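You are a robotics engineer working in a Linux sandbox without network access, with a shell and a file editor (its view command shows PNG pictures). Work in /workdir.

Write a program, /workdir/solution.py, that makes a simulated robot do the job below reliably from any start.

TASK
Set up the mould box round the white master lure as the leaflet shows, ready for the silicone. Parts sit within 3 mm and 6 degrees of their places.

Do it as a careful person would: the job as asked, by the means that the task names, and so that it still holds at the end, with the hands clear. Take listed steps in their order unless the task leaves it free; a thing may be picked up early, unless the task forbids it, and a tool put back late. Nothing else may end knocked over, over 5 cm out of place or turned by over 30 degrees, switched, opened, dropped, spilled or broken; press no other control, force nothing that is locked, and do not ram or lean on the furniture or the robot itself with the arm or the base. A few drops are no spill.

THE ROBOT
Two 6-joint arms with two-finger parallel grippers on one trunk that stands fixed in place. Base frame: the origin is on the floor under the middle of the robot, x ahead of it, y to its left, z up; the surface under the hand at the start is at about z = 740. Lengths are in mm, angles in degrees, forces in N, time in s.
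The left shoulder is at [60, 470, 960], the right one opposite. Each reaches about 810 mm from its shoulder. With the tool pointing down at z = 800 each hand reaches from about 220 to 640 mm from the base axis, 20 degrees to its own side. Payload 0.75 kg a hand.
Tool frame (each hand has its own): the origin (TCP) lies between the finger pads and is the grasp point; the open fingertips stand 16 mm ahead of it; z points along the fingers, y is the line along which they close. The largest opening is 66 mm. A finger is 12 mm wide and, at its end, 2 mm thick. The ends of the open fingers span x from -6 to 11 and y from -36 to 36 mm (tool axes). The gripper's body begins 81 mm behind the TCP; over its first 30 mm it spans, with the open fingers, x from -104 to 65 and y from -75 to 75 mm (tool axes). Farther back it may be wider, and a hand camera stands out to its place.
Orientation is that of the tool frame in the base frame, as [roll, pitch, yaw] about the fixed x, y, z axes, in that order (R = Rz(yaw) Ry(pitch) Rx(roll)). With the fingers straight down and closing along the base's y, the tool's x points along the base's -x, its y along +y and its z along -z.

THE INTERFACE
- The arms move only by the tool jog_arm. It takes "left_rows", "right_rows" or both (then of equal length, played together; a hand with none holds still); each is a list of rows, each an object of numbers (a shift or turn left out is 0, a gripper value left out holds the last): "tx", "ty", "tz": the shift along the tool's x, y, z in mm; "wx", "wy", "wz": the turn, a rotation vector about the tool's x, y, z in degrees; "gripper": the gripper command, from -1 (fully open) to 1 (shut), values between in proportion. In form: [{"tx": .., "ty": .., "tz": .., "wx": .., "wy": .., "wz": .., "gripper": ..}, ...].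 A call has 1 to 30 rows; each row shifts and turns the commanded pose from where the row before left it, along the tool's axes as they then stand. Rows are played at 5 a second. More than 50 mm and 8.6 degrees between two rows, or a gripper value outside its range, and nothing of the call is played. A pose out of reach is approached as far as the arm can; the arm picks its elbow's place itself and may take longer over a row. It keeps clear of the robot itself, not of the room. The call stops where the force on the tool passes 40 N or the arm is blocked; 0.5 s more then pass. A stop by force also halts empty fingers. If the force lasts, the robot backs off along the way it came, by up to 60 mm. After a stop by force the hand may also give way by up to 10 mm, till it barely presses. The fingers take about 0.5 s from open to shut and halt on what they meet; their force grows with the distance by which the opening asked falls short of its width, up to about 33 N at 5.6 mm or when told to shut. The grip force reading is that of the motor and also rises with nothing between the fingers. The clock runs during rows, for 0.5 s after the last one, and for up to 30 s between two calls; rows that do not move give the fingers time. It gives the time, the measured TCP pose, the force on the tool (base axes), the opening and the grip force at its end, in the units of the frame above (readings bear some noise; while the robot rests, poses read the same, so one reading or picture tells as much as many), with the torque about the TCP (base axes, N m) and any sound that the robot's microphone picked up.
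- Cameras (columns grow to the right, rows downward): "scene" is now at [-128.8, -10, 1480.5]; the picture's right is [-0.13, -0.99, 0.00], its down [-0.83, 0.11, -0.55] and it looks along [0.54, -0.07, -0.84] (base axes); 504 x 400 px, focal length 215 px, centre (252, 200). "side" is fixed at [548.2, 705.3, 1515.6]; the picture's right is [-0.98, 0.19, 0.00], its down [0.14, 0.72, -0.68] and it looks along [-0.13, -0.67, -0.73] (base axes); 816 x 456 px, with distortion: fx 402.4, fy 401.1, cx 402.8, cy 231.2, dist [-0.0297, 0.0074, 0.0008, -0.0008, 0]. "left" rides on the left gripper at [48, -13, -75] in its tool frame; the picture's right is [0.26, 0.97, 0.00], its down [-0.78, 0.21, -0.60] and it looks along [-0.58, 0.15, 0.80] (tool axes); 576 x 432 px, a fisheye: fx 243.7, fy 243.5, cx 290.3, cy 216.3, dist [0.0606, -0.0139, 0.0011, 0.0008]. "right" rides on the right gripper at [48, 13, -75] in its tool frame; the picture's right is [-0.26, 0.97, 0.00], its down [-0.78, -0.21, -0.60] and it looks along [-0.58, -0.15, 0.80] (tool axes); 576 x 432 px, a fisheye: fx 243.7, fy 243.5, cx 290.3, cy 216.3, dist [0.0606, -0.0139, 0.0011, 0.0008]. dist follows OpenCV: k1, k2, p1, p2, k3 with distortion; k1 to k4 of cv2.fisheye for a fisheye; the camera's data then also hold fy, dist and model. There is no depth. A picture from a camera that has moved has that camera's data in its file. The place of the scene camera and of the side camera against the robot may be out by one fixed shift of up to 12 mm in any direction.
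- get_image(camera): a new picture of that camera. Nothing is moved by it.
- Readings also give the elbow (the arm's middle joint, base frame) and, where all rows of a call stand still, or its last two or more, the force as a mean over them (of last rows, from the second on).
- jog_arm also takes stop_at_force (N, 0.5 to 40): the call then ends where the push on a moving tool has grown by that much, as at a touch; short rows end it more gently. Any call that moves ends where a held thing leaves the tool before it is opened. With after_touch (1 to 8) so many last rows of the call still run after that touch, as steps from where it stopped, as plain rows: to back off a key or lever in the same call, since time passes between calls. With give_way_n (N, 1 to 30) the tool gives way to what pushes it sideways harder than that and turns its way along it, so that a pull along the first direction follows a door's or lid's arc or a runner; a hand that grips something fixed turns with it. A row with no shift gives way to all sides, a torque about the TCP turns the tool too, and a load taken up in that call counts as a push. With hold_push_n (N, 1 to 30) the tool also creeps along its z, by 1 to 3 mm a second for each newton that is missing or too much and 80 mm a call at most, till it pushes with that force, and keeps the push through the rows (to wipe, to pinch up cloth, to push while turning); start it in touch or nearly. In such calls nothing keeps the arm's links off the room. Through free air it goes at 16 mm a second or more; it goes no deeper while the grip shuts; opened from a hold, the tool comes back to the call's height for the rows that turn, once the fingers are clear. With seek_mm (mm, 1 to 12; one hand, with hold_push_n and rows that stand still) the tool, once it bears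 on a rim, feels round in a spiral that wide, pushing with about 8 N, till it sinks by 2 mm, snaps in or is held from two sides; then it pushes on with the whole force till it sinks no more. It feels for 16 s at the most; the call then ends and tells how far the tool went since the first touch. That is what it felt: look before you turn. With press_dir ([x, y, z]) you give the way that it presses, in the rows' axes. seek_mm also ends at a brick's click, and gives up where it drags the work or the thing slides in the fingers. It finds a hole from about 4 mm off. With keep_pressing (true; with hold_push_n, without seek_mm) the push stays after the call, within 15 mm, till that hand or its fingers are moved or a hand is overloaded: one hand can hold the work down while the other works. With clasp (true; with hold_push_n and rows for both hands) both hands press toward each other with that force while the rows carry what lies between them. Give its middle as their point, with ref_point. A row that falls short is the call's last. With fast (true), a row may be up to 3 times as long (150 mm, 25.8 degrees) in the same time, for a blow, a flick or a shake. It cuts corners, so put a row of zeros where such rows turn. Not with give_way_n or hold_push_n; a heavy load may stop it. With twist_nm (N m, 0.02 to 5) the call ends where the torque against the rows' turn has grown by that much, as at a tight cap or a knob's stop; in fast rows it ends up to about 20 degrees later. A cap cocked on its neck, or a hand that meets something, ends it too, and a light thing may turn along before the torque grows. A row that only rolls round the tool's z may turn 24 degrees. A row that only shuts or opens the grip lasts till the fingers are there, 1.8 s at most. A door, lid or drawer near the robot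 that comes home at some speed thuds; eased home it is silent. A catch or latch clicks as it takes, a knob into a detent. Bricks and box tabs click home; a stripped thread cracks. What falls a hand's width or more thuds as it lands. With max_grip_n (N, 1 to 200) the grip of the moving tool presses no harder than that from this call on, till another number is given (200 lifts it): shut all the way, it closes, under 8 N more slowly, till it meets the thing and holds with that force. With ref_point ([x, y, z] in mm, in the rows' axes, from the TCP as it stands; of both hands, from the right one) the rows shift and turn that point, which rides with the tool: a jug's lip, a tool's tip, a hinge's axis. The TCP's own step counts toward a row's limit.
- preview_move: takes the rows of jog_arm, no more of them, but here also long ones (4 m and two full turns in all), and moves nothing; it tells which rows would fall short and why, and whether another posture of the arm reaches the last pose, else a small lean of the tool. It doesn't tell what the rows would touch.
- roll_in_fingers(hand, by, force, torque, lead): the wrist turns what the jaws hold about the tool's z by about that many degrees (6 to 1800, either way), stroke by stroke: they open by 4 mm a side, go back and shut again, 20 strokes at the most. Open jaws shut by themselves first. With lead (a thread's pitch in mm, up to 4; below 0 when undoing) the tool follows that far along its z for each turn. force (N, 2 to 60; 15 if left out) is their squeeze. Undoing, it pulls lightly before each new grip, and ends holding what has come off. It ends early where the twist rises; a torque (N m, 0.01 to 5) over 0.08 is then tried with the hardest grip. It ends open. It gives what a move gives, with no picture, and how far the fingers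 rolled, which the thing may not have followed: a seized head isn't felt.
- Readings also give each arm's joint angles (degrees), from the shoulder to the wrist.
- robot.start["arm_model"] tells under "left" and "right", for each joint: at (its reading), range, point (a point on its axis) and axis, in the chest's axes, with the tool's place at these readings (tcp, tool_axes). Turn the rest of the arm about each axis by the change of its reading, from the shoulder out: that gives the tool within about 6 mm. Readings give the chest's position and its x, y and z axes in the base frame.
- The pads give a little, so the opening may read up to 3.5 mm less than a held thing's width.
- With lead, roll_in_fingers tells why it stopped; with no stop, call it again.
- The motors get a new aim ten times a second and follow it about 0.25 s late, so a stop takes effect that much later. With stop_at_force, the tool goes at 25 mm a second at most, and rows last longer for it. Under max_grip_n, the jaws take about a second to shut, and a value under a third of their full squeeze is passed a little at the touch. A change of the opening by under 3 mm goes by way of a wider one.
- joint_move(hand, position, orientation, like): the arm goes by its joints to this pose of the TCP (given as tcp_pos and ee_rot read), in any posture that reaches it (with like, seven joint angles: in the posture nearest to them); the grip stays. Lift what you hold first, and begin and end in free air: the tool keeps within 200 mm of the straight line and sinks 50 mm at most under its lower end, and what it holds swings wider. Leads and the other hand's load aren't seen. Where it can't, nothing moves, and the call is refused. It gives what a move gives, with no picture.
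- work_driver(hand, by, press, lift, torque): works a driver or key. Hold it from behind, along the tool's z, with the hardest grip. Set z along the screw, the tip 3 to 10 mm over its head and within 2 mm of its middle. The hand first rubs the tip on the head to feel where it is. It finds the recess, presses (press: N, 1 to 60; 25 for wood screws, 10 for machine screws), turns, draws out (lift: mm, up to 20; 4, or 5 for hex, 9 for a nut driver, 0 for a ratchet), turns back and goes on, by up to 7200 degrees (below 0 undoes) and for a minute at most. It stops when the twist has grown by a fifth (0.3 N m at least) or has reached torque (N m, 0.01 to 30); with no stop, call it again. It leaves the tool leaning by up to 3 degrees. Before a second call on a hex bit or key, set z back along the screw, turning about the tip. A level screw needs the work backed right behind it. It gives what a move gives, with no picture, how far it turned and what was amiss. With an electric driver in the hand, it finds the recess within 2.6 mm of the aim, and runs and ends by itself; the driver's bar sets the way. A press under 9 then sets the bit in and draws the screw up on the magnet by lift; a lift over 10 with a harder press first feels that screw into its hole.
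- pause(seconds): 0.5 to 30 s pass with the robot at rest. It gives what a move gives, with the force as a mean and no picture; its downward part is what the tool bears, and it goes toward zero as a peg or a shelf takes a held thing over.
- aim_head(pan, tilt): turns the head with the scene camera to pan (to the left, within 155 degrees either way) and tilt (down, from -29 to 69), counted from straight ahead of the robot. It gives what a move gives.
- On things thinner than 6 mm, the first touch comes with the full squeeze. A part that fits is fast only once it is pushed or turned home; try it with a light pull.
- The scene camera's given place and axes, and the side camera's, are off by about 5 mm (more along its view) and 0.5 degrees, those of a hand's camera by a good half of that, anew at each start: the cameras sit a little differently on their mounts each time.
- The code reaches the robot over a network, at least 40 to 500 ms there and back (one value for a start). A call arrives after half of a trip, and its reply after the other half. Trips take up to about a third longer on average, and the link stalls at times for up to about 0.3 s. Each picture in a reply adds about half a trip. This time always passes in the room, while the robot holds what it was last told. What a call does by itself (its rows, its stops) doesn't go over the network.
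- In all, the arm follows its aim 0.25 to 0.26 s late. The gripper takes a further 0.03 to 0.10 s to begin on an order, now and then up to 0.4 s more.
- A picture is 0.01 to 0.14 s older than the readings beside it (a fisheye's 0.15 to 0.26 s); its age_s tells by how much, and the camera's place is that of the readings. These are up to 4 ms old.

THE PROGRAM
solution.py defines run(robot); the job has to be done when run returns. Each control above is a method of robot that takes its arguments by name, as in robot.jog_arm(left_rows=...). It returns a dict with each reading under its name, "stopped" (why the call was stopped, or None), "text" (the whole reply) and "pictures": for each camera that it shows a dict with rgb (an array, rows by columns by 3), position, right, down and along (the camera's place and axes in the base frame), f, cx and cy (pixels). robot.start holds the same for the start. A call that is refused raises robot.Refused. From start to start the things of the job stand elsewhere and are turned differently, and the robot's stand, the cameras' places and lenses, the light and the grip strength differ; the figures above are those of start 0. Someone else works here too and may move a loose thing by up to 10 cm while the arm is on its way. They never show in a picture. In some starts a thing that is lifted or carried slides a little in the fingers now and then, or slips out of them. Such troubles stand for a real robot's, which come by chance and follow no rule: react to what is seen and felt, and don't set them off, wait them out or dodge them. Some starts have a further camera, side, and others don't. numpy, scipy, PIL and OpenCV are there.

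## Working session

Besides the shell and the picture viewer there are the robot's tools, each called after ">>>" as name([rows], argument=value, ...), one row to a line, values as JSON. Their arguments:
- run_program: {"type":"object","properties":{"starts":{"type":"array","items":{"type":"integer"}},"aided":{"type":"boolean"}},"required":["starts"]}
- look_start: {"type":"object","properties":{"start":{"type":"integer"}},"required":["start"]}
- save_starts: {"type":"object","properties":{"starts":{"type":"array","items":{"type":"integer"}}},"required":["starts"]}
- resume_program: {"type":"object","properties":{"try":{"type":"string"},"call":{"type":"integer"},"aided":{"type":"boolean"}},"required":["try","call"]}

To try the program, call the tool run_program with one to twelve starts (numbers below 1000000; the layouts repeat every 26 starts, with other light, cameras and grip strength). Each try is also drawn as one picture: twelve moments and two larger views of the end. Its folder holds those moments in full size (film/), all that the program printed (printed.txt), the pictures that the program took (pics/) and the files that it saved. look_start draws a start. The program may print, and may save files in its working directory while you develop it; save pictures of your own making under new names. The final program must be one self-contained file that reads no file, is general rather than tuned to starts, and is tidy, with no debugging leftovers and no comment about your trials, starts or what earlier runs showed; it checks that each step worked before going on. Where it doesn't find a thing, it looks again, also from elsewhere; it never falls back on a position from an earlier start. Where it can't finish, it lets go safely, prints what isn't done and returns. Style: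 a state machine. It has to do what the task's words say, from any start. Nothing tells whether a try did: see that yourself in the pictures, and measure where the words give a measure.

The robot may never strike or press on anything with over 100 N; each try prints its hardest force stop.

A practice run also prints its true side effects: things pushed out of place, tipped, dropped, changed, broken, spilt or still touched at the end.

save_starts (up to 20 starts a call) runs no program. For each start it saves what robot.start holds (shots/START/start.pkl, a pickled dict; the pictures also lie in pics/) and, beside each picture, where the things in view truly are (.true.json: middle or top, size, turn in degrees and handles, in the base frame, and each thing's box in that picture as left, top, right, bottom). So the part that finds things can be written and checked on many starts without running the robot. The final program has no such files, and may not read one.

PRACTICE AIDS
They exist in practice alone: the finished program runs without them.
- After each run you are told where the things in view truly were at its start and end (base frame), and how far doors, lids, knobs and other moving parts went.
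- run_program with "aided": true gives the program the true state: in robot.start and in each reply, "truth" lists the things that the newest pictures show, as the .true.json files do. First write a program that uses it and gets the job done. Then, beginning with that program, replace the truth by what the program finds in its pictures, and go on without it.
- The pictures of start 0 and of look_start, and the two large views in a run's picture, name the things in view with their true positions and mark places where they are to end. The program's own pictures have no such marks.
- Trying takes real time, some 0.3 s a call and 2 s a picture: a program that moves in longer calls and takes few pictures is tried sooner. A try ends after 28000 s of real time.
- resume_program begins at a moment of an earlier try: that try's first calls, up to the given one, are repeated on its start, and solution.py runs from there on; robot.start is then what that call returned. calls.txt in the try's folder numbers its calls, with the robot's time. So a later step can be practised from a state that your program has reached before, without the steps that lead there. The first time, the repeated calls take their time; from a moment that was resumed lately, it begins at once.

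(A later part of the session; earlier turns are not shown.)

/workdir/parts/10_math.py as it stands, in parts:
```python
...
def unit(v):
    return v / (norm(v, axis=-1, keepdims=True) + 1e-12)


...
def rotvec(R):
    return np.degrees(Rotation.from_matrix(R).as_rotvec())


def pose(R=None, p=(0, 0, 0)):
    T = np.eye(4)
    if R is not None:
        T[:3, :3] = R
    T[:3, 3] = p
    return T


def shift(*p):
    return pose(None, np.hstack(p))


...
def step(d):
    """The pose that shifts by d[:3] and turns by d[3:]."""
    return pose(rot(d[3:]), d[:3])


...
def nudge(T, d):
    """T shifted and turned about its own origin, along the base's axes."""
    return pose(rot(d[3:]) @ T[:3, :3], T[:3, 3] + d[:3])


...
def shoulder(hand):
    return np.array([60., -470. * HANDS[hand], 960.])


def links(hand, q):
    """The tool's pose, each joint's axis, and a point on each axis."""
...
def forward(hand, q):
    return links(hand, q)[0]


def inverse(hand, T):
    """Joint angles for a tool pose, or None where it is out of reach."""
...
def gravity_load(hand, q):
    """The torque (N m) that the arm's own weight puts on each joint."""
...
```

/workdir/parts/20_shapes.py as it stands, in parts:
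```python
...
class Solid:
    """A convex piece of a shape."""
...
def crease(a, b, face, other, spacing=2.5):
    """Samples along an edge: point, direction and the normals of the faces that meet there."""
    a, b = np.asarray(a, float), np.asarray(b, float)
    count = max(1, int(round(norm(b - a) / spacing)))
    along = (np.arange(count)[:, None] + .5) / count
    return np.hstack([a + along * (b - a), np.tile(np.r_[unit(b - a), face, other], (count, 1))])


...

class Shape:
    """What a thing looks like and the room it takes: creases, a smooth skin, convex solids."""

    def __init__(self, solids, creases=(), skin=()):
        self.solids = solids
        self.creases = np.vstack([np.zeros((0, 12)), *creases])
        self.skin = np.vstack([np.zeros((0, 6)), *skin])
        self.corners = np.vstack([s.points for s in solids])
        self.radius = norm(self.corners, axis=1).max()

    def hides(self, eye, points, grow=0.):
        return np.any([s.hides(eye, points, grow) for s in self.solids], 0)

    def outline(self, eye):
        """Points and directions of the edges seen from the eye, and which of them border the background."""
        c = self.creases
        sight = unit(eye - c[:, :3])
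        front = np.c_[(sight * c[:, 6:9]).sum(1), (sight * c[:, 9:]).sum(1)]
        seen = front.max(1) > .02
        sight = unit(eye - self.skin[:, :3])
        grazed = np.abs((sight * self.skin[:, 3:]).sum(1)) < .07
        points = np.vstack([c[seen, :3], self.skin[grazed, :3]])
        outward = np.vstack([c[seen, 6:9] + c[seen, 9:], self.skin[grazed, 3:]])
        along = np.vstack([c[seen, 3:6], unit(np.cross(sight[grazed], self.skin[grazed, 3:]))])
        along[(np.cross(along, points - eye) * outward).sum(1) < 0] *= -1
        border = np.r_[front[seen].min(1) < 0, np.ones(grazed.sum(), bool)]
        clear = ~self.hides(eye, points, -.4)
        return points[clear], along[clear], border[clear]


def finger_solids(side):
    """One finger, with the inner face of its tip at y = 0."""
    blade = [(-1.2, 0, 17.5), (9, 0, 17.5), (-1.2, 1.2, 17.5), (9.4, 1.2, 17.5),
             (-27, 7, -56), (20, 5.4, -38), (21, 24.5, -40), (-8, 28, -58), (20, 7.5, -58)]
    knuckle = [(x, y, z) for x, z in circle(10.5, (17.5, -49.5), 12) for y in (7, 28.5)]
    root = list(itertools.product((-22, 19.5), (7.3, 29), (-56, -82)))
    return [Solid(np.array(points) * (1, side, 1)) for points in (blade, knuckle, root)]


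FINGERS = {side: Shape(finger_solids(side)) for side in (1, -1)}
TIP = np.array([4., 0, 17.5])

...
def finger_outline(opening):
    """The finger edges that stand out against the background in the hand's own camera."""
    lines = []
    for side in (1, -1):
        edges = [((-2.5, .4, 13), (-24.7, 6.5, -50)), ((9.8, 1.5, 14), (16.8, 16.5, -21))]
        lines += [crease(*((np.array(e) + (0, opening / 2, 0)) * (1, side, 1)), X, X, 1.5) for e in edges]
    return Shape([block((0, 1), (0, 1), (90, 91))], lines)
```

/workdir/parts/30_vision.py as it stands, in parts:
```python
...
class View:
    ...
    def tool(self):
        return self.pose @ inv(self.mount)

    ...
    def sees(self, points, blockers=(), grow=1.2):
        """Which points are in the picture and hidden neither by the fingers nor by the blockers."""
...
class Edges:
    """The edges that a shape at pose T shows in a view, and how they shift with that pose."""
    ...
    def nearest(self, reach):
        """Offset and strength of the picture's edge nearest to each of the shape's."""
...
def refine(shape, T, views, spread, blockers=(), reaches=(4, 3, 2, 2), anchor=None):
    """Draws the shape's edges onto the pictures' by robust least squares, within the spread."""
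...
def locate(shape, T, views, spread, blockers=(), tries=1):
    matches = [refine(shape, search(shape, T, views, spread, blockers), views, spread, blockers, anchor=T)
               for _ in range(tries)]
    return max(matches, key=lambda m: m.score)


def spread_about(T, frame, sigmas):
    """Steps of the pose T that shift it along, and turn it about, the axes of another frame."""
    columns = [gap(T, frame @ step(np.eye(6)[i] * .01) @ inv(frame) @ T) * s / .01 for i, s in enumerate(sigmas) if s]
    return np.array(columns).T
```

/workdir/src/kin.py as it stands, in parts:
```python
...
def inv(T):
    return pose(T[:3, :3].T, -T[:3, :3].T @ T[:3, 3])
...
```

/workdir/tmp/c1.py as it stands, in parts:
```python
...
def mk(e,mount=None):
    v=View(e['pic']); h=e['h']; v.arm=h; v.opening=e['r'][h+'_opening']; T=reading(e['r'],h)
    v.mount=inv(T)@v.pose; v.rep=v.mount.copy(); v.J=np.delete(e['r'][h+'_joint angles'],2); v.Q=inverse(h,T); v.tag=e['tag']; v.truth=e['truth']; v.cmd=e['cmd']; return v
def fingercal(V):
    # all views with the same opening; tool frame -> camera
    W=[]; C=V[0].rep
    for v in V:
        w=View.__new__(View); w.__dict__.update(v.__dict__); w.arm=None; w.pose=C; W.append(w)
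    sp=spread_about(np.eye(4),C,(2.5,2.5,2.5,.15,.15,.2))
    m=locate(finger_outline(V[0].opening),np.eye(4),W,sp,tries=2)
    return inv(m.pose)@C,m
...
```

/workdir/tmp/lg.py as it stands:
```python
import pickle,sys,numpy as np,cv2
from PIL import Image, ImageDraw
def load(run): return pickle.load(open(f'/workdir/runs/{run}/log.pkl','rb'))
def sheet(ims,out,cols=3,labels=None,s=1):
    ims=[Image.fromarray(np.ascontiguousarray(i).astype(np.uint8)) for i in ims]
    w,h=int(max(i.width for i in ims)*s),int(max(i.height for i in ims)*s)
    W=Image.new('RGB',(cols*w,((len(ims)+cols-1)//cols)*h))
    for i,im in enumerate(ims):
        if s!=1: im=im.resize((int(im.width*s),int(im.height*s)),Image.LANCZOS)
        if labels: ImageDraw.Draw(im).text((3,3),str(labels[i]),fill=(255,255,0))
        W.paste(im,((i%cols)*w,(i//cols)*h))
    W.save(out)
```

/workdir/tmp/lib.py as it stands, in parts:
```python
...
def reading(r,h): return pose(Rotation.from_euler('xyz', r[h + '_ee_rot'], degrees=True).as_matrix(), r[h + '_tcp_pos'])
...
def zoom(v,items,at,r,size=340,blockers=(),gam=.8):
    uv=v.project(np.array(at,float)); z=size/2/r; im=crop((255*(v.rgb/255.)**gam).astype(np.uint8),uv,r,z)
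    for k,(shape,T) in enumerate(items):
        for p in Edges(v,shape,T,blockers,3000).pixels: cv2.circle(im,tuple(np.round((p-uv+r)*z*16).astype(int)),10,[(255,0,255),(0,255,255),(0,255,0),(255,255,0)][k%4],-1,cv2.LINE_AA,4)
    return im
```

```bash
cd /workdir/tmp; cat > c2.py <<'E'
from lib import *
D=pickle.load(open('cal.pkl','rb'))
def fitall(groups,show=False):
  tot=[]
  for s in (0,1,3,5,10,14):
    W=D[s,'left'][0]; names=list(groups); sizes=[len(groups[n]) for n in names]; n=sum(sizes); sig=np.concatenate([groups[k] for k in names])+1e-6
    R={h:[r for r in D[s,h][1] if r['score']>.7] for h in HANDS}
    for h in R:
        for r in R[h]:
            r['q']=inverse(h,r['read']@inv(r['C'])); r['q']=(r['q']+r['J'])/2; r['g']=gravity_load(h,r['q'])
    def errs(x):
        Wp=nudge(W,np.r_[x[:2],0,0,0,x[2]]); out=[]
        for k,h in enumerate(HANDS):
            p=dict(zip(names,np.split(x[3+k*n:3+(k+1)*n]*sig,np.cumsum(sizes)[:-1])))
            for r in R[h]:
                q=r['q']; d=p['off']+p.get('flex',0)*r['g']+p.get('gain',0)*(q-[40,20,80,0,70,40])/57+p.get('play',0)*np.tanh(r['g']/.02)+p.get('sin',0)*np.sin(np.radians(q))+p.get('cos',0)*np.cos(np.radians(q))+p.get('s2',0)*np.sin(np.radians(2*q))+p.get('c2',0)*np.cos(np.radians(2*q))+p.get('lag',0)*np.tanh((q-inverse(h,r['cmd']))*5)
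                B=shift(shoulder(h)); T=B@step(p.get('base',np.zeros(6)))@inv(B)@forward(h,q+d)@step(p.get('tool',np.zeros(6)))
                true=Wp@inv(r['M'])@inv(r['C']); out.append(np.r_[T[:3,3]-true[:3,3],rotvec(T[:3,:3]@true[:3,:3].T)])
        return np.array(out)
    f=lambda x:np.r_[(errs(x)/[.4,.4,.4,.12,.12,.12]).ravel(),x[:2]/.5,x[2]/.4,x[3:]]
    x=np.zeros(3+2*n); J=np.array([(f(x+np.eye(len(x))[i]*1e-3)-f(x))/1e-3 for i in range(len(x))]).T
    for _ in range(4): x=x-np.linalg.lstsq(J,f(x),rcond=None)[0]
    e=errs(x); Hm=J@np.linalg.pinv(J); loo=np.array([np.linalg.solve(np.eye(6)-Hm[6*i:6*i+6,6*i:6*i+6],f(x)[6*i:6*i+6]) for i in range(len(e))])*[.4,.4,.4,.12,.12,.12]
    tot.append(np.sqrt((loo**2).mean(0)))
    if show:
        print(s,'loo',tot[-1],'raw',np.sqrt((errs(x*0)**2).mean(0)))
        for k,h in enumerate(HANDS): print('   ',h,*['%s %s'%(a,b) for a,b in zip(names,np.split(x[3+k*n:3+(k+1)*n]*sig,np.cumsum(sizes)[:-1]))])
  print(list(groups),np.mean(tot,0))
if __name__=='__main__':
  G=dict(off=[3.]*6,tool=[2,2,2,.3,.3,.3]); fitall(G)
  for k,v in dict(flex=[0,.5,.5,2,2,2],gain=[2.]*6,play=[0,0,0,.5,.5,.5],base=[3,3,3,.5,.5,0],lag=[.3]*6).items(): fitall({**G,k:v})
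  fitall({**G,'sin':[1.]*6,'cos':[1.]*6})
  fitall({**G,'flex':[0,.5,.5,2,2,2],'play':[0,0,0,.5,.5,.5],'lag':[.3]*6},True)
E
time python3 c2.py | sed 's/  */ /g'
```

```text
['off', 'tool'] [0.68 0.67 1. 0.17 0.25 0.1 ]
['off', 'tool', 'flex'] [0.7 0.69 1.04 0.18 0.25 0.11]
['off', 'tool', 'gain'] [0.78 0.72 1.08 0.18 0.27 0.15]
['off', 'tool', 'play'] [0.69 0.71 1. 0.17 0.25 0.12]
['off', 'tool', 'base'] [0.62 0.58 0.86 0.15 0.24 0.11]
['off', 'tool', 'lag'] [0.71 0.72 1.05 0.17 0.25 0.12]
['off', 'tool', 'sin', 'cos'] [0.86 0.77 1.14 0.19 0.28 0.14]
0 loo [0.76 0.46 1.24 0.24 0.17 0.15] raw [2.4 3.63 3.14 0.74 1.65 1.49]
 left off [-0.92 -0.36 -0.25 2.24 0.39 1.19] tool [ 0.39 0.34 -2.65 -0.04 0.07 -0.01] flex [-0. 0.02 0.11 -0. -0.33 0.12] play [-0. -0. -0. 0.03 0.15 0.39] lag [-0.01 0.04 0.06 0.02 0.01 0.07]
 right off [-0.03 -0.92 3.43 0.26 -0.6 -0.58] tool [ 0.3 -0.19 -0.52 0.13 -0.14 -0.01] flex [ 0. 0.1 -0.93 -0.29 -0.2 0.31] play [ 0. -0. 0. 0.12 0.08 0.95] lag [ 0.02 0.08 0.06 0.05 -0.02 0.04]
1 loo [0.54 0.71 1.34 0.14 0.29 0.12] raw [2.8 2.64 3.53 2.16 1.21 3.05]
 left off [-0.94 -0.84 0.3 3.39 -1.17 -1.4 ] tool [ 0.14 -0.59 -1.48 -0.24 -0.25 0.01] flex [-0. 0.03 0.2 0.23 -0.62 0.05] play [ 0. -0. 0. -0.06 0.16 0.16] lag [ 0.02 -0. 0.01 0.01 0.04 -0.07]
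 right off [ 0.11 0.51 0.07 -1.54 0.75 -3.31] tool [-0.41 0.43 -2.78 0.11 0.1 -0.03] flex [-0. -0.04 0.02 -0.26 0.31 -0.04] play [ 0. 0. 0. -0.07 -0.08 -0.11] lag [-0.02 0.09 0.28 -0.03 0.17 -0.05]
3 loo [0.55 0.69 0.97 0.19 0.38 0.13] raw [4.57 5.68 3. 1.89 2.24 1.15]
 left off [ 0.85 0.79 -0.82 -1.41 -1.46 -0.67] tool [ 0.47 0.13 -2.56 -0.32 0.02 0.01] flex [ 0. -0.05 0.17 0.13 -0.7 -0. ] play [-0. 0. -0. -0.12 0.46 -0.01] lag [-0.01 -0.11 -0.07 -0.01 -0.02 0.03]
 right off [ 1.66 -0.1 0.87 -4.4 -0.43 4.85] tool [-0.3 0.69 -0.99 0.2 -0.05 0.05] flex [ 0. 0.04 -0.34 0.15 0.5 0.04] play [-0. -0. 0. -0. 0.02 0.13] lag [0.03 0.02 0.02 0.04 0.03 0.01]
5 loo [1.13 0.91 1.72 0.16 0.3 0.15] raw [2.63 2.26 2.72 1.14 0.7 2.03]
 left off [-0.39 -0. 0.12 0.02 1.57 -1.75] tool [-0.25 0.18 -1.37 0.22 -0.13 0.02] flex [-0. 0.01 -0.15 -0.22 -0.04 0.05] play [-0. 0. 0. 0.07 -0.02 0.15] lag [ 0.03 0.03 0.01 0.05 0.01 -0.02]
 right off [ 0.11 -0.53 2.27 0.48 0.24 2.76] tool [-0.1 0.14 1.25 -0.2 -0.28 0.03] flex [-0. 0.05 -0.78 0.03 1.51 0.12] play [ 0. -0. 0. 0.08 -0.03 0.38] lag [ 0.06 0.02 -0.06 0.17 -0.14 0.07]
10 loo [0.61 0.69 0.61 0.22 0.16 0.1 ] raw [2.09 3.99 3.06 0.51 1.49 1.41]
 left off [ 0.63 -0.47 0.86 -0.74 -1.09 -0.39] tool [ 0.42 0.33 -2.64 0.01 0.21 0. ] flex [ 0. 0.05 -0.19 0.01 -0.14 0.05] play [-0. -0. 0. -0.06 -0.03 0.16] lag [ 0.01 -0. 0.02 -0.05 0.07 0.02]
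 right off [-0.86 0.49 0.08 1.33 1.82 0.67] tool [-0.64 0.32 -2.05 -0.03 -0.11 0.01] flex [ 0. -0.06 -0.1 0.08 0.18 0.04] play [0. 0. 0. 0.02 0.03 0.12] lag [ 0.06 0.03 -0.04 0.04 -0.18 0.06]
14 loo [0.91 1.23 0.65 0.16 0.29 0.19] raw [5.47 5.81 4.63 3.12 1.13 2.87]
 left off [ 0.34 -0.75 0.27 -1.04 -1.66 2.71] tool [ 0.17 -0.09 -0.04 0.03 -0.3 -0.03] flex [ 0. 0.03 0.05 0.7 -0.38 -0.1 ] play [ 0. -0. 0. -0.03 -0.02 -0.3 ] lag [-0.05 0. -0.02 -0.06 0.01 0.04]
 right off [-0.37 -0.99 -0.52 2.56 -2.91 2.7 ] tool [ 0.37 0.93 -1.77 0.11 -0.24 0.03] flex [-0. 0.04 0.35 0.43 -1.61 -0.02] play [ 0. -0. -0. -0.16 0.09 -0.05] lag [-0.11 -0.02 -0.02 0.01 -0.13 0.04]
['off', 'tool', 'flex', 'play', 'lag'] [0.75 0.78 1.09 0.19 0.27 0.14]
real	0m36.349s
user	0m40.813s
sys	0m0.053s
```

```bash
cd /workdir/tmp; cat > fr4.py <<'E'
from lib import *
rows=[]
for s in (0,1,3,5,10,14):
  for h in HANDS:
    L=[e for e in load('006_start%d'%s) if e['h']==h and e['kind'] in('step','pause','go')]
    C=np.array([inverse(h,e['cmd']) for e in L]); Q=np.array([(inverse(h,reading(e['r'],h))+np.delete(e['r'][h+'_joint angles'],2))/2 for e in L])
    for i in range(1,len(L)): rows.append((s,HANDS[h],L[i]['kind']=='go',C[i]-C[i-1],Q[i]-Q[i-1],Q[i]-C[i],gravity_load(h,Q[i]),Q[i]))
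S,H,GO,dC,dQ,LAG,G,Q=map(np.array,zip(*rows))
for j in range(6):
  for name,sel in(('step',~GO),('go',GO)):
    k=sel&(np.abs(dQ[:,j])>.45)&(dQ[:,j]*dC[:,j]>0)&(np.abs(LAG).max(1)<5); d=np.sign(dQ[k,j]); g=G[k,j]
    A=np.c_[d*0+1,g,-d,-d*np.abs(g)] if j else np.c_[d*0+1,-d]; x=np.linalg.lstsq(A,LAG[k,j],rcond=None)[0]; r=LAG[k,j]-A@x
    print(j,name,k.sum(),x,'g %.2f..%.2f'%(g.min(),g.max()),'rms %.2f'%r.std(),'band/arm',np.array([-(r*d)[(S[k]==s)&(H[k]==h)].mean() for s in(0,1,3,5,10,14) for h in(-1,1)]).std().round(2),'mid/arm',np.array([(r)[(S[k]==s)&(H[k]==h)].mean() for s in(0,1,3,5,10,14) for h in(-1,1)]))
E
python3 fr4.py | sed 's/  */ /g'
```

```text
0 step 538 [-0.11 0.16] g 0.00..0.00 rms 0.14 band/arm 0.03 mid/arm [-0.03 0.01 -0.04 0.1 0.09 -0.04 -0.05 -0.06 -0.15 0.12 -0.05 0.15]
0 go 345 [-0.13 0.13] g 0.00..0.00 rms 0.23 band/arm 0.04 mid/arm [-0.11 0.02 0.05 0.18 0.02 -0.06 0.14 -0.06 -0.18 0.14 -0.1 0.19]
1 step 277 [-0.64 0.17 0.54 0.09] g 3.88..7.81 rms 0.22 band/arm 0.08 mid/arm [ 0.13 0.03 -0.03 0.11 -0.07 0.06 -0.33 0.13 -0.2 0.14 -0.19 0.17]
1 go 347 [-0.58 0.16 0.92 0.03] g 3.48..9.71 rms 0.37 band/arm 0.07 mid/arm [-0.07 -0.05 0.23 0.36 -0.02 -0.11 -0.44 0.19 -0.17 0.28 0.02 0.15]
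2 step 470 [ 0.75 -0.22 0.55 -0.05] g 2.85..3.81 rms 0.27 band/arm 0.05 mid/arm [-0.03 0.17 0. -0.23 0.21 -0.03 0.21 0.12 -0.09 -0.35 0.09 -0.02]
2 go 362 [ 0.55 -0.2 0.17 0.06] g 2.30..3.92 rms 0.59 band/arm 0.11 mid/arm [ 0.25 0.41 -0.44 -0.49 0.31 0.25 0.47 0.15 -0.26 -0.69 -0.19 0.17]
3 step 621 [ 0.5 -3.64 0.12 0.64] g -0.05..0.09 rms 0.52 band/arm 0.04 mid/arm [ 0.48 -0.19 0.49 -0.51 0.26 -0.14 0.51 -0.52 0.41 -0.3 0.28 -0.82]
3 go 344 [ 0.32 -0.34 0.06 0.48] g -0.57..0.57 rms 0.60 band/arm 0.08 mid/arm [ 0.34 -0.28 0.24 -0.57 0.21 -0.2 0.19 -0.69 0.3 -0.41 0.36 -0.89]
4 step 571 [-0.16 0.83 0.22 -0.06] g 0.03..0.51 rms 0.27 band/arm 0.04 mid/arm [ 0.02 -0.17 -0.04 0.04 -0.24 -0. 0.04 0.05 0.19 0.29 0. -0.16]
4 go 355 [ 0.1 -0.07 0.18 0.19] g -0.29..0.53 rms 0.41 band/arm 0.09 mid/arm [-0.01 -0.32 0.22 0.06 -0.31 -0.14 -0.07 0.03 0.34 0.35 -0.03 -0.24]
5 step 612 [ -0.32 -10.95 0.15 -9.68] g -0.01..0.01 rms 0.39 band/arm 0.03 mid/arm [-0.37 0.09 -0.3 0.34 -0.08 0.09 -0.21 0.32 -0.34 0.13 -0.13 0.59]
5 go 364 [ -0.26 -52.24 0.35 -57.55] g -0.01..0.14 rms 0.47 band/arm 0.08 mid/arm [-0.28 0.1 0. 0.29 -0.13 0. 0. 0.34 -0.22 0.18 -0.13 0.42]
```

```bash
cd /workdir/tmp; cat > fr5.py <<'E'
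from lib import *
def J6(h,q):
    T,a,p=links(h,q); return np.r_[np.cross(a,T[:3,3]-p).T/1000,a.T]
for s,h in ((0,'left'),(0,'right'),(3,'left'),(14,'right')):
    L=[e for e in load('006_start%d'%s) if e['h']==h and e['kind'] in('step','pause')]
    C=np.array([inverse(h,e['cmd']) for e in L]); Q=np.array([(inverse(h,reading(e['r'],h))+np.delete(e['r'][h+'_joint angles'],2))/2 for e in L])
    F=np.array([np.r_[e['r'].get(h+'_mean force',e['r'][h+'_wrist_force']),e['r'][h+'_torque']] for e in L]); tau=np.array([J6(h,q).T@f for q,f in zip(Q,F)])
    seg=np.cumsum(np.r_[0,np.abs(np.diff(C,axis=0)).max(1)>5]); A=np.c_[Q-C,np.eye(3)[seg]]
    x=np.linalg.lstsq(A,tau,rcond=None)[0]; print(s,h,'res',(tau-A@x).std(0),'sd',tau.std(0)); print(x.T)
for h in HANDS:
    L=[e for e in load('007_start0') if e['h']==h]
    for e in L[1::12]: print(h[0],e.get('tag'),reading(e['r'],h)[:3,3]-e['cmd'][:3,3],e['r'][h+'_wrist_force'],J6(h,inverse(h,e['cmd'])).T@np.r_[e['r'][h+'_wrist_force'],e['r'][h+'_torque']])
E
python3 fr5.py | sed 's/  */ /g'
```

```text
0 left res [0.2 0.41 0.81 0.08 0.38 0.03] sd [0.22 1.07 1.55 0.08 0.87 0.04]
[[ 0.73 0. 0.05 -0.03 0.12 -0.23 0.04 -0.11 -0.08]
 [ 0.24 0.89 1.91 0.15 1.21 -0.25 -0.18 -0.68 -0.35]
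 [ 1.35 -0.51 3.94 0.62 2.84 -0.75 -0.69 -0.52 -0.94]
 [ 0.24 -0. 0.04 0.15 0.01 0.02 -0.06 -0.13 -0.07]
 [ 0.42 -0.65 1.99 0.07 1.88 -0.37 -0.21 0.14 -0.32]
 [ 0.02 -0. 0.01 0.1 -0. 0.08 -0.03 -0.06 -0.02]]
0 right res [0.2 0.44 0.83 0.08 0.4 0.03] sd [0.27 1.02 1.63 0.11 0.95 0.04]
[[ 1.18 0. 0.03 0.33 0.04 -0.2 0.01 -0.05 -0.02]
 [-0.28 0.73 2.21 0.12 0.9 0.27 0.04 -0.5 -0.31]
 [-0.7 -0.83 4.46 0.11 2.64 0.33 -0.07 -0.39 -0.61]
 [ 0.39 0.02 -0.01 0.34 0.01 0.09 -0.01 -0.1 0. ]
 [-0.31 -0.8 2.18 -0.05 1.6 0.03 -0.09 -0.06 -0.23]
 [ 0. 0. 0.01 0.14 -0.01 0.1 -0.01 -0.05 0. ]]
3 left res [0.21 0.42 0.83 0.07 0.37 0.03] sd [0.28 1.12 1.72 0.1 0.91 0.04]
[[ 1.09 -0.03 0.07 0.3 -0.04 -0.19 -0.34 -0.35 -0.24]
 [-0.34 0.84 2.33 -0.31 0.7 0.09 0.29 -0.53 -0.25]
 [-0.6 -0.71 4.88 -0.48 2.03 0.27 0.35 -0.53 -0.47]
 [ 0.38 -0. -0. 0.3 -0.02 0.05 -0.22 -0.24 -0.13]
 [-0.36 -0.76 2.27 -0.22 1.33 0.01 0.02 -0.13 -0.1 ]
 [ 0.02 0. 0. 0.12 -0.02 0.09 -0.05 -0.07 -0.03]]
14 right res [0.21 0.39 0.78 0.08 0.39 0.04] sd [0.26 0.94 1.51 0.09 0.97 0.04]
[[ 1.23 0.01 -0.09 0.21 -0.01 -0.26 -0.03 0.01 0.19]
 [ 0.22 0.83 1.85 0.31 0.95 0.25 0.21 -0.14 -0.06]
 [ 0.36 -0.59 3.94 1.03 2.58 0.63 0.37 0.95 1.21]
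 [ 0.31 -0.01 0.02 0.22 0.04 0.04 0.02 0.03 0.15]
 [ 0.11 -0.71 1.93 0.5 1.56 0.38 0.18 0.66 0.81]
 [-0.05 -0. 0.01 0.09 0.01 0.08 0.02 0. 0.04]]
l None [-0.5 2.4 2. ] [-7.2, 5.9, 1.4] [-0.42 0.3 2.82 -0.07 2.04 0.06]
l tiny [0.9 1. 2.3] [-4.4, 3.3, 0.9] [-0.14 0.1 1.6 0.03 1.17 0.04]
l j0 [ 0.18 -0.64 1.9 ] [-6.9, 4.8, 0.2] [ 0.03 0.34 2.43 -0.01 1.43 -0.01]
l j0 [-0.78 -2.52 1.6 ] [-6.6, 3.5, -0.8] [ 0.47 0.73 2.39 0.14 1.24 -0.01]
l j0 [-1.8 -3.3 0.8] [0.2, -1.1, 1.3] [ 0.34 -0.64 -0.59 0.18 -0.14 0.03]
l j24 [ 0.67 -2.6 1.01] [-1.7, 0.6, -0.2] [0.22 0.03 0.42 0.11 0.13 0.01]
l j24 [-2.33 -0.86 -1.61] [-3.7, 2.8, -0.3] [-0.08 0.64 1.71 -0.03 1.03 -0.01]
l j0slow [-0.57 -0.47 -0.7 ] [-2.3, 2.8, 0.3] [-0.46 0.27 1.18 -0.08 0.83 0. ]
l j0wait [ 0.58 -2.7 0.4 ] [0.0, 1.0, 0.1] [-0.43 -0.01 0.16 -0.12 0.11 0.04]
l j5big [ 0.31 -3.68 0.4 ] [-2.7, 1.4, 0.2] [ 0.26 0.19 0.95 0.01 0.63 -0.05]
l j0back [-0.79 -5.18 -0.1 ] [1.6, -0.5, 0.3] [-0.29 -0.32 -0.65 -0.04 -0.37 0.04]
r None [-2.3 -1.3 1.5] [-6.9, -5.7, -0.3] [-0.4 1.07 3.19 -0.02 2. 0.04]
r tiny [-1.4 0.2 1.6] [-3.7, -2.1, 2.1] [ 0.15 -0.52 0.9 0.12 0.94 0.03]
r j0 [ 0.18 -1.46 1.4 ] [-4.2, -3.0, -1.0] [-0.04 0.69 1.76 -0.02 0.84 0.02]
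r j0 [-0.18 0.72 2.3 ] [-4.4, -2.1, 0.1] [0.39 0.28 1.46 0.1 0.89 0.01]
r j0 [-0.4 1.3 1.7] [0.1, -1.0, 1.3] [-0.48 -0.48 -0.12 -0.11 0.18 0.06]
r j24 [1.27 1.3 0.81] [-0.2, -0.3, 1.2] [-0.04 -0.73 -0.43 -0.06 -0.15 -0.02]
r j24 [-1.33 -0.74 -0.11] [-4.8, -3.4, -0.1] [-0.01 0.63 2.05 -0.02 1.26 -0.02]
r j0slow [ 0.33 -1.03 0.2 ] [-5.5, -4.2, -0.8] [-0.09 0.76 2.3 -0.08 1.22 -0.05]
r j0wait [ 1.38 -0.6 -0. ] [0.4, -0.8, 0.8] [-0.43 -0.34 -0.16 -0.16 0.05 0.01]
r j5big [0.41 0.78 0.1 ] [-3.5, -2.2, -0.8] [0.11 0.66 1.51 0.07 0.78 0.03]
r j0back [-0.29 3.58 -0.4 ] [2.3, 1.9, 2.2] [ 0.09 -1.06 -1.38 -0.01 -0.4 -0.02]
```

```bash
cd /workdir/tmp; cat >> fr4.py <<'E'
print()
seg=np.cumsum(GO)
for j in range(6):
    k=(~GO)&(np.abs(dQ[:,j])>.4)&(dQ[:,j]*dC[:,j]>0); d=np.sign(dQ[k,j]); u,ix=np.unique(seg[k],return_inverse=True)
    o=[i for i in range(6) if i!=j]; A=np.c_[-d,LAG[k][:,o],np.eye(len(u))[ix]]; x=np.linalg.lstsq(A,LAG[k,j],rcond=None)[0]; r=LAG[k,j]-A@x
    A0=np.c_[-d,np.eye(len(u))[ix]]; r0=LAG[k,j]-A0@np.linalg.lstsq(A0,LAG[k,j],rcond=None)[0]
    print(j,'band %.2f'%x[0],np.insert(x[1:6],j,0),'rms %.2f (%.2f)'%(r.std(),r0.std()))
E
python3 fr4.py | sed 's/  */ /g' | tail -6; python3 - <<'E'
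import sys; sys.path.insert(0,'/workdir/tmp')
from lib import *
for h in ['right']:
  L=[e for e in load('006_start0') if e['h']==h and e['kind']=='go']
  for a,e in list(zip(L,L[1:]))[4:24]: print(e['cmd'][:3,3].round(),(e['cmd']-a['cmd'])[:3,3].round(),'err',gap(pose(None,e['cmd'][:3,3]),reading(e['r'],h)@pose(e['cmd'][:3,:3].T)).round(1),(inverse(h,reading(e['r'],h))-inverse(h,e['cmd'])).round(1),np.sign(inverse(h,e['cmd'])-inverse(h,a['cmd'])))
E
```

```text
0 band 0.17 [ 0. -0.01 -0.02 -0.21 -0.02 0.2 ] rms 0.08 (0.11)
1 band 1.06 [ 0.04 0. -0.14 0.01 0.14 -0.09] rms 0.19 (0.20)
2 band 0.40 [ 0.13 -0.02 0. 0.04 -0.48 -0.01] rms 0.15 (0.18)
3 band 0.12 [-0.1 -0. 0.02 0. 0.01 -0.5 ] rms 0.15 (0.20)
4 band 0.20 [ 0.05 0.04 -0.09 0.01 0. 0. ] rms 0.21 (0.21)
5 band 0.14 [ 0.22 0.01 -0.05 -0.72 -0.01 0. ] rms 0.18 (0.24)
[ 436. -170.  888.] [106. 230. -62.] err [-0.7 -3.2  2.6  0.1  0.2 -0.2] [-0.4 -0.5  0.4  0.1  0.4 -0.1] [ 1.  1. -1.  1. -1. -1.]
[ 455. -178.  921.] [20. -8. 33.] err [ -2.3  -2.9 -16.8  -0.6   1.9   0.2] [-0.4  1.7  0.5  0.6 -0.  -0.8] [ 1. -1. -1. -1.  1.  1.]
[ 339. -127.  872.] [-116.   51.  -49.] err [ 1.6 -2.6 -9.  -1.2  0.3 -0.1] [-0.2  1.3 -0.2 -0.4  0.1  0.1] [ 1. -1.  1. -1. -1.  1.]
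[ 330. -400.  950.] [  -9. -273.   78.] err [ 3.   1.7 -6.1  0.2  0.4  0.1] [-0.   1.3 -0.1  0.3 -0.9 -0.3] [-1. -1.  1.  1.  1. -1.]
[ 500. -141.  873.] [170. 259. -77.] err [ 0.6 -3.3  1.7 -0.  -0.2 -0.4] [-0.3 -0.7  0.9 -0.1 -0.4 -0.1] [ 1.  1. -1.  1.  1. -1.]
[418. -50. 940.] [-82.  91.  67.] err [ -0.4  -2.7 -23.1  -2.    1.3  -0.1] [-0.1  2.1  0.6 -0.2 -0.3  0.1] [ 1. -1. -1. -1.  1.  1.]
[459. -90. 872.] [ 41. -39. -68.] err [-1.2 -0.3  3.7  0.2 -0.3 -0.2] [ 0.1 -1.   1.2 -0.  -0.6  0.2] [-1.  1. -1.  1.  1. -1.]
[ 330. -400.  950.] [-129. -310.   78.] err [ 1.2  1.1 -5.4  0.4  0.9 -0. ] [-0.3  1.2 -0.1  0.7 -0.3 -0.5] [-1. -1.  1. -1. -1. -1.]
[281. -66. 868.] [-49. 334. -82.] err [ 2.5 -2.9  1.7 -0.4 -0.2 -0.5] [-0.3 -0.2  0.1 -0.   0.5 -0.2] [ 1.  1. -1. -1. -1.  1.]
[335. -70. 921.] [55. -4. 53.] err [ -1.5  -3.2 -16.   -1.8   0.4  -0.1] [ 0.2  1.5  0.7 -0.7 -0.3  0.6] [-1. -1. -1.  1.  1. -1.]
[ 436. -109.  870.] [101. -39. -51.] err [-1.7 -1.2  3.2  0.3 -0.2 -0.2] [-0.  -0.9  1.   0.1 -0.4  0. ] [-1.  1. -1.  1.  1. -1.]
[ 400. -202.  903.] [-36. -93.  33.] err [ -0.2   0.6 -10.1  -0.8   1.    0.7] [ 0.1  1.7 -0.5 -0.2  0.3 -0.5] [-1. -1.  1.  1. -1.  1.]
[ 389. -204.  910.] [-11.  -2.   7.] err [ 0.1 -1.8 -8.9 -0.3  1.   0.3] [-0.5  1.2  0.1  0.9 -0.  -1.4] [ 1. -1.  1. -1. -1.  1.]
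[391. -67. 942.] [  2. 137.  32.] err [ 1.  -1.2  2.2  0.1 -0.3 -0. ] [-0.1 -0.4  0.3 -0.2 -0.1 -0.1] [ 1.  1. -1. -1.  1.  1.]
[ 333. -155.  875.] [-58. -88. -67.] err [ 0.8 -3.1 -9.  -1.1  0.3 -0.4] [-0.1  1.3  0.1 -1.4  0.1  1.4] [ 1. -1.  1. -1. -1.  1.]
[390. -24. 879.] [ 57. 131.   5.] err [ 2.5 -2.9  1.9  0.  -0.2  0.2] [-0.3 -0.9  1.3 -0.2 -0.7 -0.2] [ 1.  1. -1.  1.  1.  1.]
[ 330. -400.  950.] [ -60. -376.   71.] err [ 0.6  2.5 -3.1  0.2  0.7 -0.2] [ 0.2  0.9 -0.2  0.4 -0.   0.2] [-1. -1.  1.  1. -1. -1.]
[420.  90. 920.] [ 90. 490. -30.] err [-0.6 -2.3  1.5 -0.4 -0.1 -0.1] [-0.1 -0.7  0.8 -0.4 -0.1  0.2] [ 1.  1. -1.  1. -1. -1.]
[420.  90. 920.] [0. 0. 0.] err [-0.2 -1.5  1.7 -0.2 -0.2 -0. ] [-0.1 -0.5  0.5 -0.3 -0.1 -0. ] [0. 0. 0. 0. 0. 1.]
[420.  90. 920.] [0. 0. 0.] err [-0.2 -1.4  1.4 -0.1 -0.6  0.2] [-0.1 -0.4  0.4 -0.3  0.  -0.5] [0. 0. 0. 0. 0. 1.]
```

```bash
cd /workdir; sed -i 's/17\.5), (9, 0, 17\.5), (-1\.2, 1\.2, 17\.5), (9\.4, 1\.2, 17\.5)/16), (9, 0, 16), (-1.2, 1.5, 16), (9.4, 1.5, 16)/; s/(-27, 7, -56), (20, 5.4, -38), (21, 24.5, -40), (-8, 28, -58), (20, 7.5, -58)/(-27, 7, -57.5), (20, 5.4, -39.5), (21, 24.5, -41.5), (-8, 28, -59.5), (20, 7.5, -59.5)/; s/(17.5, -49.5)/(17.5, -51)/; s/(-56, -82)/(-57.5, -82)/; s/TIP = np.array(\[4., 0, 17.5\])/TIP = np.array([4., 0, 16])/; s/((-2.5, .4, 13), (-24.7, 6.5, -50)), ((9.8, 1.5, 14), (16.8, 16.5, -21))/((-2.94, .52, 10.5), (-24.7, 6.48, -51.5)), ((9.83, 1.55, 12.5), (16.85, 16.64, -22.5))/' parts/20_shapes.py; cd tmp; cat > cal0.py <<'E'
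from c1 import *
def calib(s,run='006'):
    """views of run 006 with calibrated poses"""
    L=[e for e in load('%s_start%d'%(run,s)) if e['kind']=='pic' and e['h']!='scene']; out=[]
    t=[t for e in L for t in e['truth'] if 'plate' in t['name']][0]; W=pose(rz(t['yaw']),(*t['centre'][:2],TABLE+PLATE_TOP))
    for h in HANDS:
        V=[mk(e) for e in L if e['h']==h and e['tag']!='gripper']; C,m=fingercal([v for v in V if v.opening>64][:4]); R=[]
        for v in V:
            v.mount=C; v.q=(v.J+inverse(h,v.pose@inv(v.rep)))/2; v.pose=forward(h,v.q)@C
            if v.tag in('plate','survey'):
                m=locate(PLATE,W,[v],spread_about(W,v.tool@shift(0,0,-130),(6,6,6,3,3,3)),tries=3)
                if m.score>.7 and m.count>100: R.append((v.q,inv(v.pose)@m.pose,np.linalg.cholesky(np.linalg.inv(np.linalg.inv(m.information+1e-3*np.eye(6))*2+np.diag([.3,.3,.3,.06,.06,.06])**2)).T))
        def T(x,q): return shift(x[6:9])@forward(h,q+x[:6])@shift(x[9:12])@C
        x=least_squares(lambda x:np.concatenate([A@gap(T(x,q)@M,W) for q,M,A in R]+[x/np.r_[[3]*6,1,1,1,.5,.5,.5]]),np.zeros(12),loss='soft_l1').x
        for v in V: v.pose=T(x,v.q)
        out+=V
    return out
def tpose(t):
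    R=rz(t['yaw'])
    if t['tilt']>60: R=R@ry(90)
    return pose(R,t['centre'])
if __name__=='__main__':
  A={s:calib(s) for s in (0,1,3,5,10,14)}
  for s in A:
    for v in A[s]: del v.tone
  pickle.dump(A,open('views6.pkl','wb')); ims=[]
  for name,r,n in(('wedge',22,12),('peg',16,12)):
    C=[(norm(v.eye-t['centre']),v,t) for s in A for v in A[s] for t in v.truth if name in t['name'] and v.tag==name and v.sees(np.array([t['centre']],float),grow=5)[0]]
    C.sort(key=lambda c:c[0]); ims+=[zoom(v,[],t['centre'],r*244/d,230) for d,v,t in C[:n]]
  sheet(ims,'a.png',6)
E
python3 cal0.py
```

```text
(no output)
```

View /workdir/tmp/a.png

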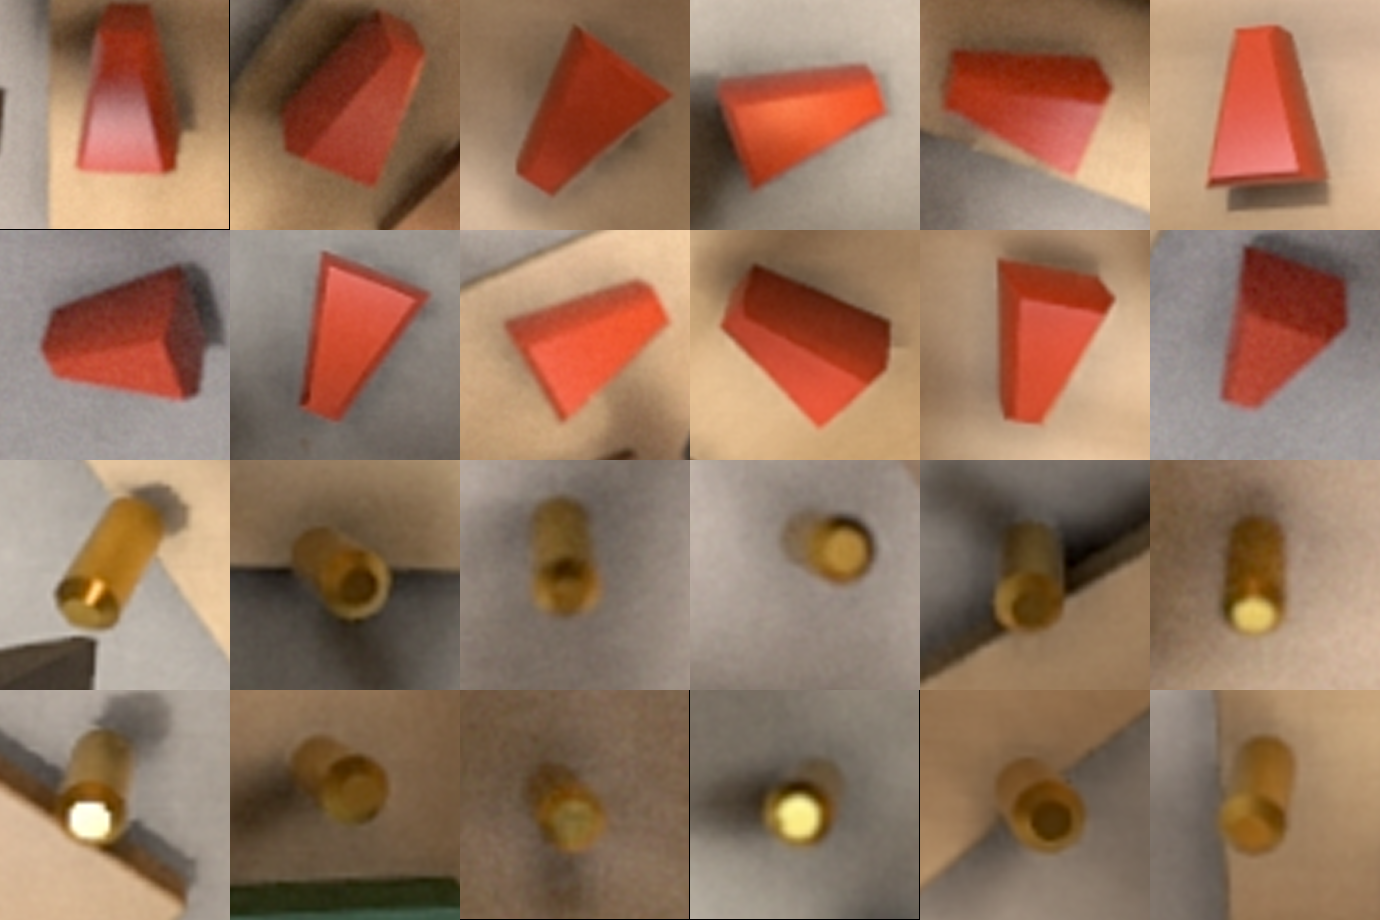

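```bash
cd /workdir; python3 - <<'E'
import re
p='parts/20_shapes.py'; s=open(p).read()
s=s.replace("        seen = front.max(1) > .02\n","        sharp = (c[:, 6:9] * c[:, 9:]).sum(1) < .8\n        seen = (front.max(1) > .02) & (sharp | (front.min(1) < 0) | (c[:, 6:9] == c[:, 9:]).all(1))\n")
s=s.replace("class Shape:",'''def polyhedron(points, spacing=1.5):
    """The creases of the convex body round the points."""
    hull = ConvexHull(points)
    faces = hull.equations[:, :3]
    return np.vstack([crease(*hull.points[np.delete(hull.simplices[i], k)], faces[i], faces[j], spacing)
                      for i, around in enumerate(hull.neighbors) for k, j in enumerate(around)
                      if i < j and faces[i] @ faces[j] < .9999])


def skin_of(rings):
    """Points and normals of the smooth body through a stack of closed rings."""
    normals = unit(np.cross(np.roll(rings, -1, 1) - np.roll(rings, 1, 1), np.gradient(rings, axis=0)))
    return np.dstack([rings, normals]).reshape(-1, 6)


class Shape:''')
open(p,'w').write(s)
E
cd tmp; cat > sf.py <<'E'
from cal0 import *
from scipy.spatial import cKDTree
def tone(v):
    if not hasattr(v,'tone'): v.tone=np.log(cv2.GaussianBlur(v.rgb.astype(np.float32),(0,0),.7)+40)
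    return v
def shapefit(make,par,free,obs,sig,iters=(4,3,3,2,2,2),h=.15):
    """obs: list of [view,T]; sig: pose sigmas in world axes"""
    par=dict(par)
    for R in iters:
        sh=make(par); alt=[make({**par,k:par[k]+h}) for k in free]; H=np.eye(len(free))*.3; g=np.zeros(len(free)); sc=[]
        for o in obs:
            v,T=o[:2]; sp=spread_about(T,shift(T[:3,3]),sig); m=refine(sh,T,[v],sp,reaches=(R,R),anchor=o[2]); o[1]=T=m.pose; sc.append(m.score)
            e=Edges(v,sh,T,most=2000)
            if e.count<10 or m.score<.3: continue
            off,st=e.nearest(R); A=[]
            for a in alt:
                f=Edges(v,a,T,most=5000); d,i=cKDTree(np.c_[f.pixels,f.normal*8]).query(np.c_[e.pixels,e.normal*8]); A.append(np.clip(((f.pixels[i]-e.pixels)*(f.normal[i]+e.normal)/2).sum(1)/h,-4,4)*(d<4))
            A=np.array(A).T; B=e.jacobian@sp; w=np.minimum(st/.05,1)**2/(1+(off/(.3*R))**2)**2
            Bi=np.linalg.inv(B.T@(B*w[:,None])+np.eye(B.shape[1])*5); C=A.T@(B*w[:,None]); H+=A.T@(A*w[:,None])-C@Bi@C.T; g+=A.T@(w*off)-C@Bi@B.T@(w*off)
        d=np.linalg.solve(H,g)
        for k,x in zip(free,d): par[k]=round(float(par[k]+np.clip(x,-1.5,1.5)),2)
    print(par,np.mean(sc).round(2),np.sqrt(np.diag(np.linalg.inv(H)))); return par
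def collect(A,name,sh,sig,dmax=200,n=30,f=lambda t:True,tp=tpose):
    C=[(norm(v.eye-t['centre']),v,t) for s in A for v in A[s] for t in v.truth if name in t['name'] and f(t) and v.sees(np.array([t['centre']],float),grow=5)[0]]
    C.sort(key=lambda c:c[0]); obs=[]
    for d,v,t in C:
        if d>dmax or len(obs)>=n: break
        T=tp(t); m=locate(sh,T,[tone(v)],spread_about(T,shift(T[:3,3]),sig),tries=2); obs.append([v,m.pose,T])
    return obs
def wedge(p):
    P=[(x,s*y,z-9.5) for s in(1,-1) for x,y,z in((-14,p['w0'],0),(14,p['w1'],0),(p['m0'],p['v0'],p['hp']),(p['m1'],p['v1'],p['hp']),(p['t0'],p['u0'],p['z0']),(p['t1'],p['u1'],p['z1']))]
    return Shape([Solid(P)],[polyhedron(np.array(P))])
def lure(p):
    xs=np.array([-74.5,-73,-70,-66,-60,-52,-44,-35,-25,-15,-2,10,25,40,55,68,72,74.5]); from scipy.interpolate import PchipInterpolator as I
    x=np.r_[-74.45,-74.2,np.arange(-73.5,74,1.5),74.2,74.45]; u,d,t=[I(xs,[p[k+str(i)] for i in range(18)])(x) for k in'udt']; a=np.arange(48)*np.pi/24
    R=np.stack([x[:,None]+0*a,(u+d)[:,None]/2+(u-d)[:,None]/2*np.cos(a),t[:,None]*np.sin(a)],-1)
    return Shape([Solid(R[i:i+22:3,::4].reshape(-1,3)*.9) for i in range(0,100,20)],skin=[skin_of(R)])
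if __name__=='__main__':
    A=pickle.load(open('views6.pkl','rb')); sig=(2,2,1,.3,.3,1)
    p=dict(w0=4,w1=10,m0=-14,m1=14,v0=4,v1=10,hp=6,t0=-13,t1=13,u0=3,u1=8,z0=17,z1=19)
    obs=collect(A,'wedge',wedge(p),sig); p=shapefit(wedge,p,['w0','w1','v0','v1','hp','t0','t1','u0','u1','z0','z1'],obs,sig,iters=(4,4,3,3,3,2,2,2))
    ims=[zoom(v,[(wedge(p),T)],T[:3,3],22*244/norm(v.eye-T[:3,3]),230) for v,T,_ in obs[:12]]
    p={}
    for i in range(18): w=(CAVITY_LEFT[i]-CAVITY_RIGHT[i])/2; p['u%d'%i]=CAVITY_LEFT[i]-2.3; p['d%d'%i]=CAVITY_RIGHT[i]-1.3; p['t%d'%i]=w*.49
    sig=(2,2,1,2,2,1); obs=collect(A,'lure',lure(p),sig,f=lambda t:t['tilt']<4,dmax=230,tp=lambda t:tpose(t)@pose(ry(2)))
    p=shapefit(lure,p,[k+str(i) for k in'udt' for i in range(1,17)],obs,sig,iters=(4,3,2,2),h=.3)
    print(np.array([gap(o[2],o[1]) for o in obs]).mean(0))
    ims+=[zoom(v,[(lure(p),T)],T[:3,3],80*244/norm(v.eye-T[:3,3]),460)[i*230:i*230+230,j*230:j*230+230] for i in(0,1) for v,T,_ in obs[:3] for j in(0,1)]
    sheet(ims,'a.png',6)
E
time python3 sf.py
```

```text
{'w0': 3.71, 'w1': 9.77, 'm0': -14, 'm1': 14, 'v0': 3.52, 'v1': 10.16, 'hp': 10.99, 't0': -12.91, 't1': 12.3, 'u0': 2.51, 'u1': 7.8, 'z0': 13.67, 'z1': 18.3} 0.85 [0.09 0.08 0.09 0.09 0.27 0.06 0.05 0.06 0.04 0.14 0.12]
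{'u0': -1.0999999999999999, 'd0': -2.1, 't0': 0.49, 'u1': 1.39, 'd1': -4.58, 't1': 2.06, 'u2': 4.52, 'd2': -6.75, 't2': 3.89, 'u3': 7.34, 'd3': -9.09, 't3': 5.59, 'u4': 9.78, 'd4': -12.27, 't4': 7.5, 'u5': 12.15, 'd5': -15.48, 't5': 9.0, 'u6': 14.05, 'd6': -17.2, 't6': 10.09, 'u7': 16.06, 'd7': -17.79, 't7': 10.54, 'u8': 17.94, 'd8': -18.23, 't8': 10.97, 'u9': 18.44, 'd9': -18.41, 't9': 11.12, 'u10': 17.29, 'd10': -18.06, 't10': 10.7, 'u11': 15.65, 'd11': -17.49, 't11': 9.84, 'u12': 12.01, 'd12': -15.42, 't12': 7.81, 'u13': 7.99, 'd13': -12.82, 't13': 5.87, 'u14': 5.03, 'd14': -10.49, 't14': 4.16, 'u15': 2.66, 'd15': -8.23, 't15': 2.23, 'u16': 1.84, 'd16': -6.69, 't16': 2.27, 'u17': -0.4999999999999998, 'd17': -3.7, 't17': 1.029} 0.89 [0.34 0.24 0.2  0.17 0.16 0.16 0.15 0.15 0.15 0.14 0.14 0.15 0.16 0.19 0.18 0.26 0.36 0.23 0.23 0.2  0.2  0.17 0.15 0.14 0.12 0.13 0.14 0.15 0.16 0.17 0.21 0.36 0.29 0.28 0.33 0.39 0.44 0.46 0.44
 0.52 0.49 0.44 0.34 0.36 0.38 0.41 0.42 0.43]
[-0.22  1.4  -0.72 -0.25  0.31  0.17]
real	0m14.825s
user	0m17.048s
sys	0m0.360s
```

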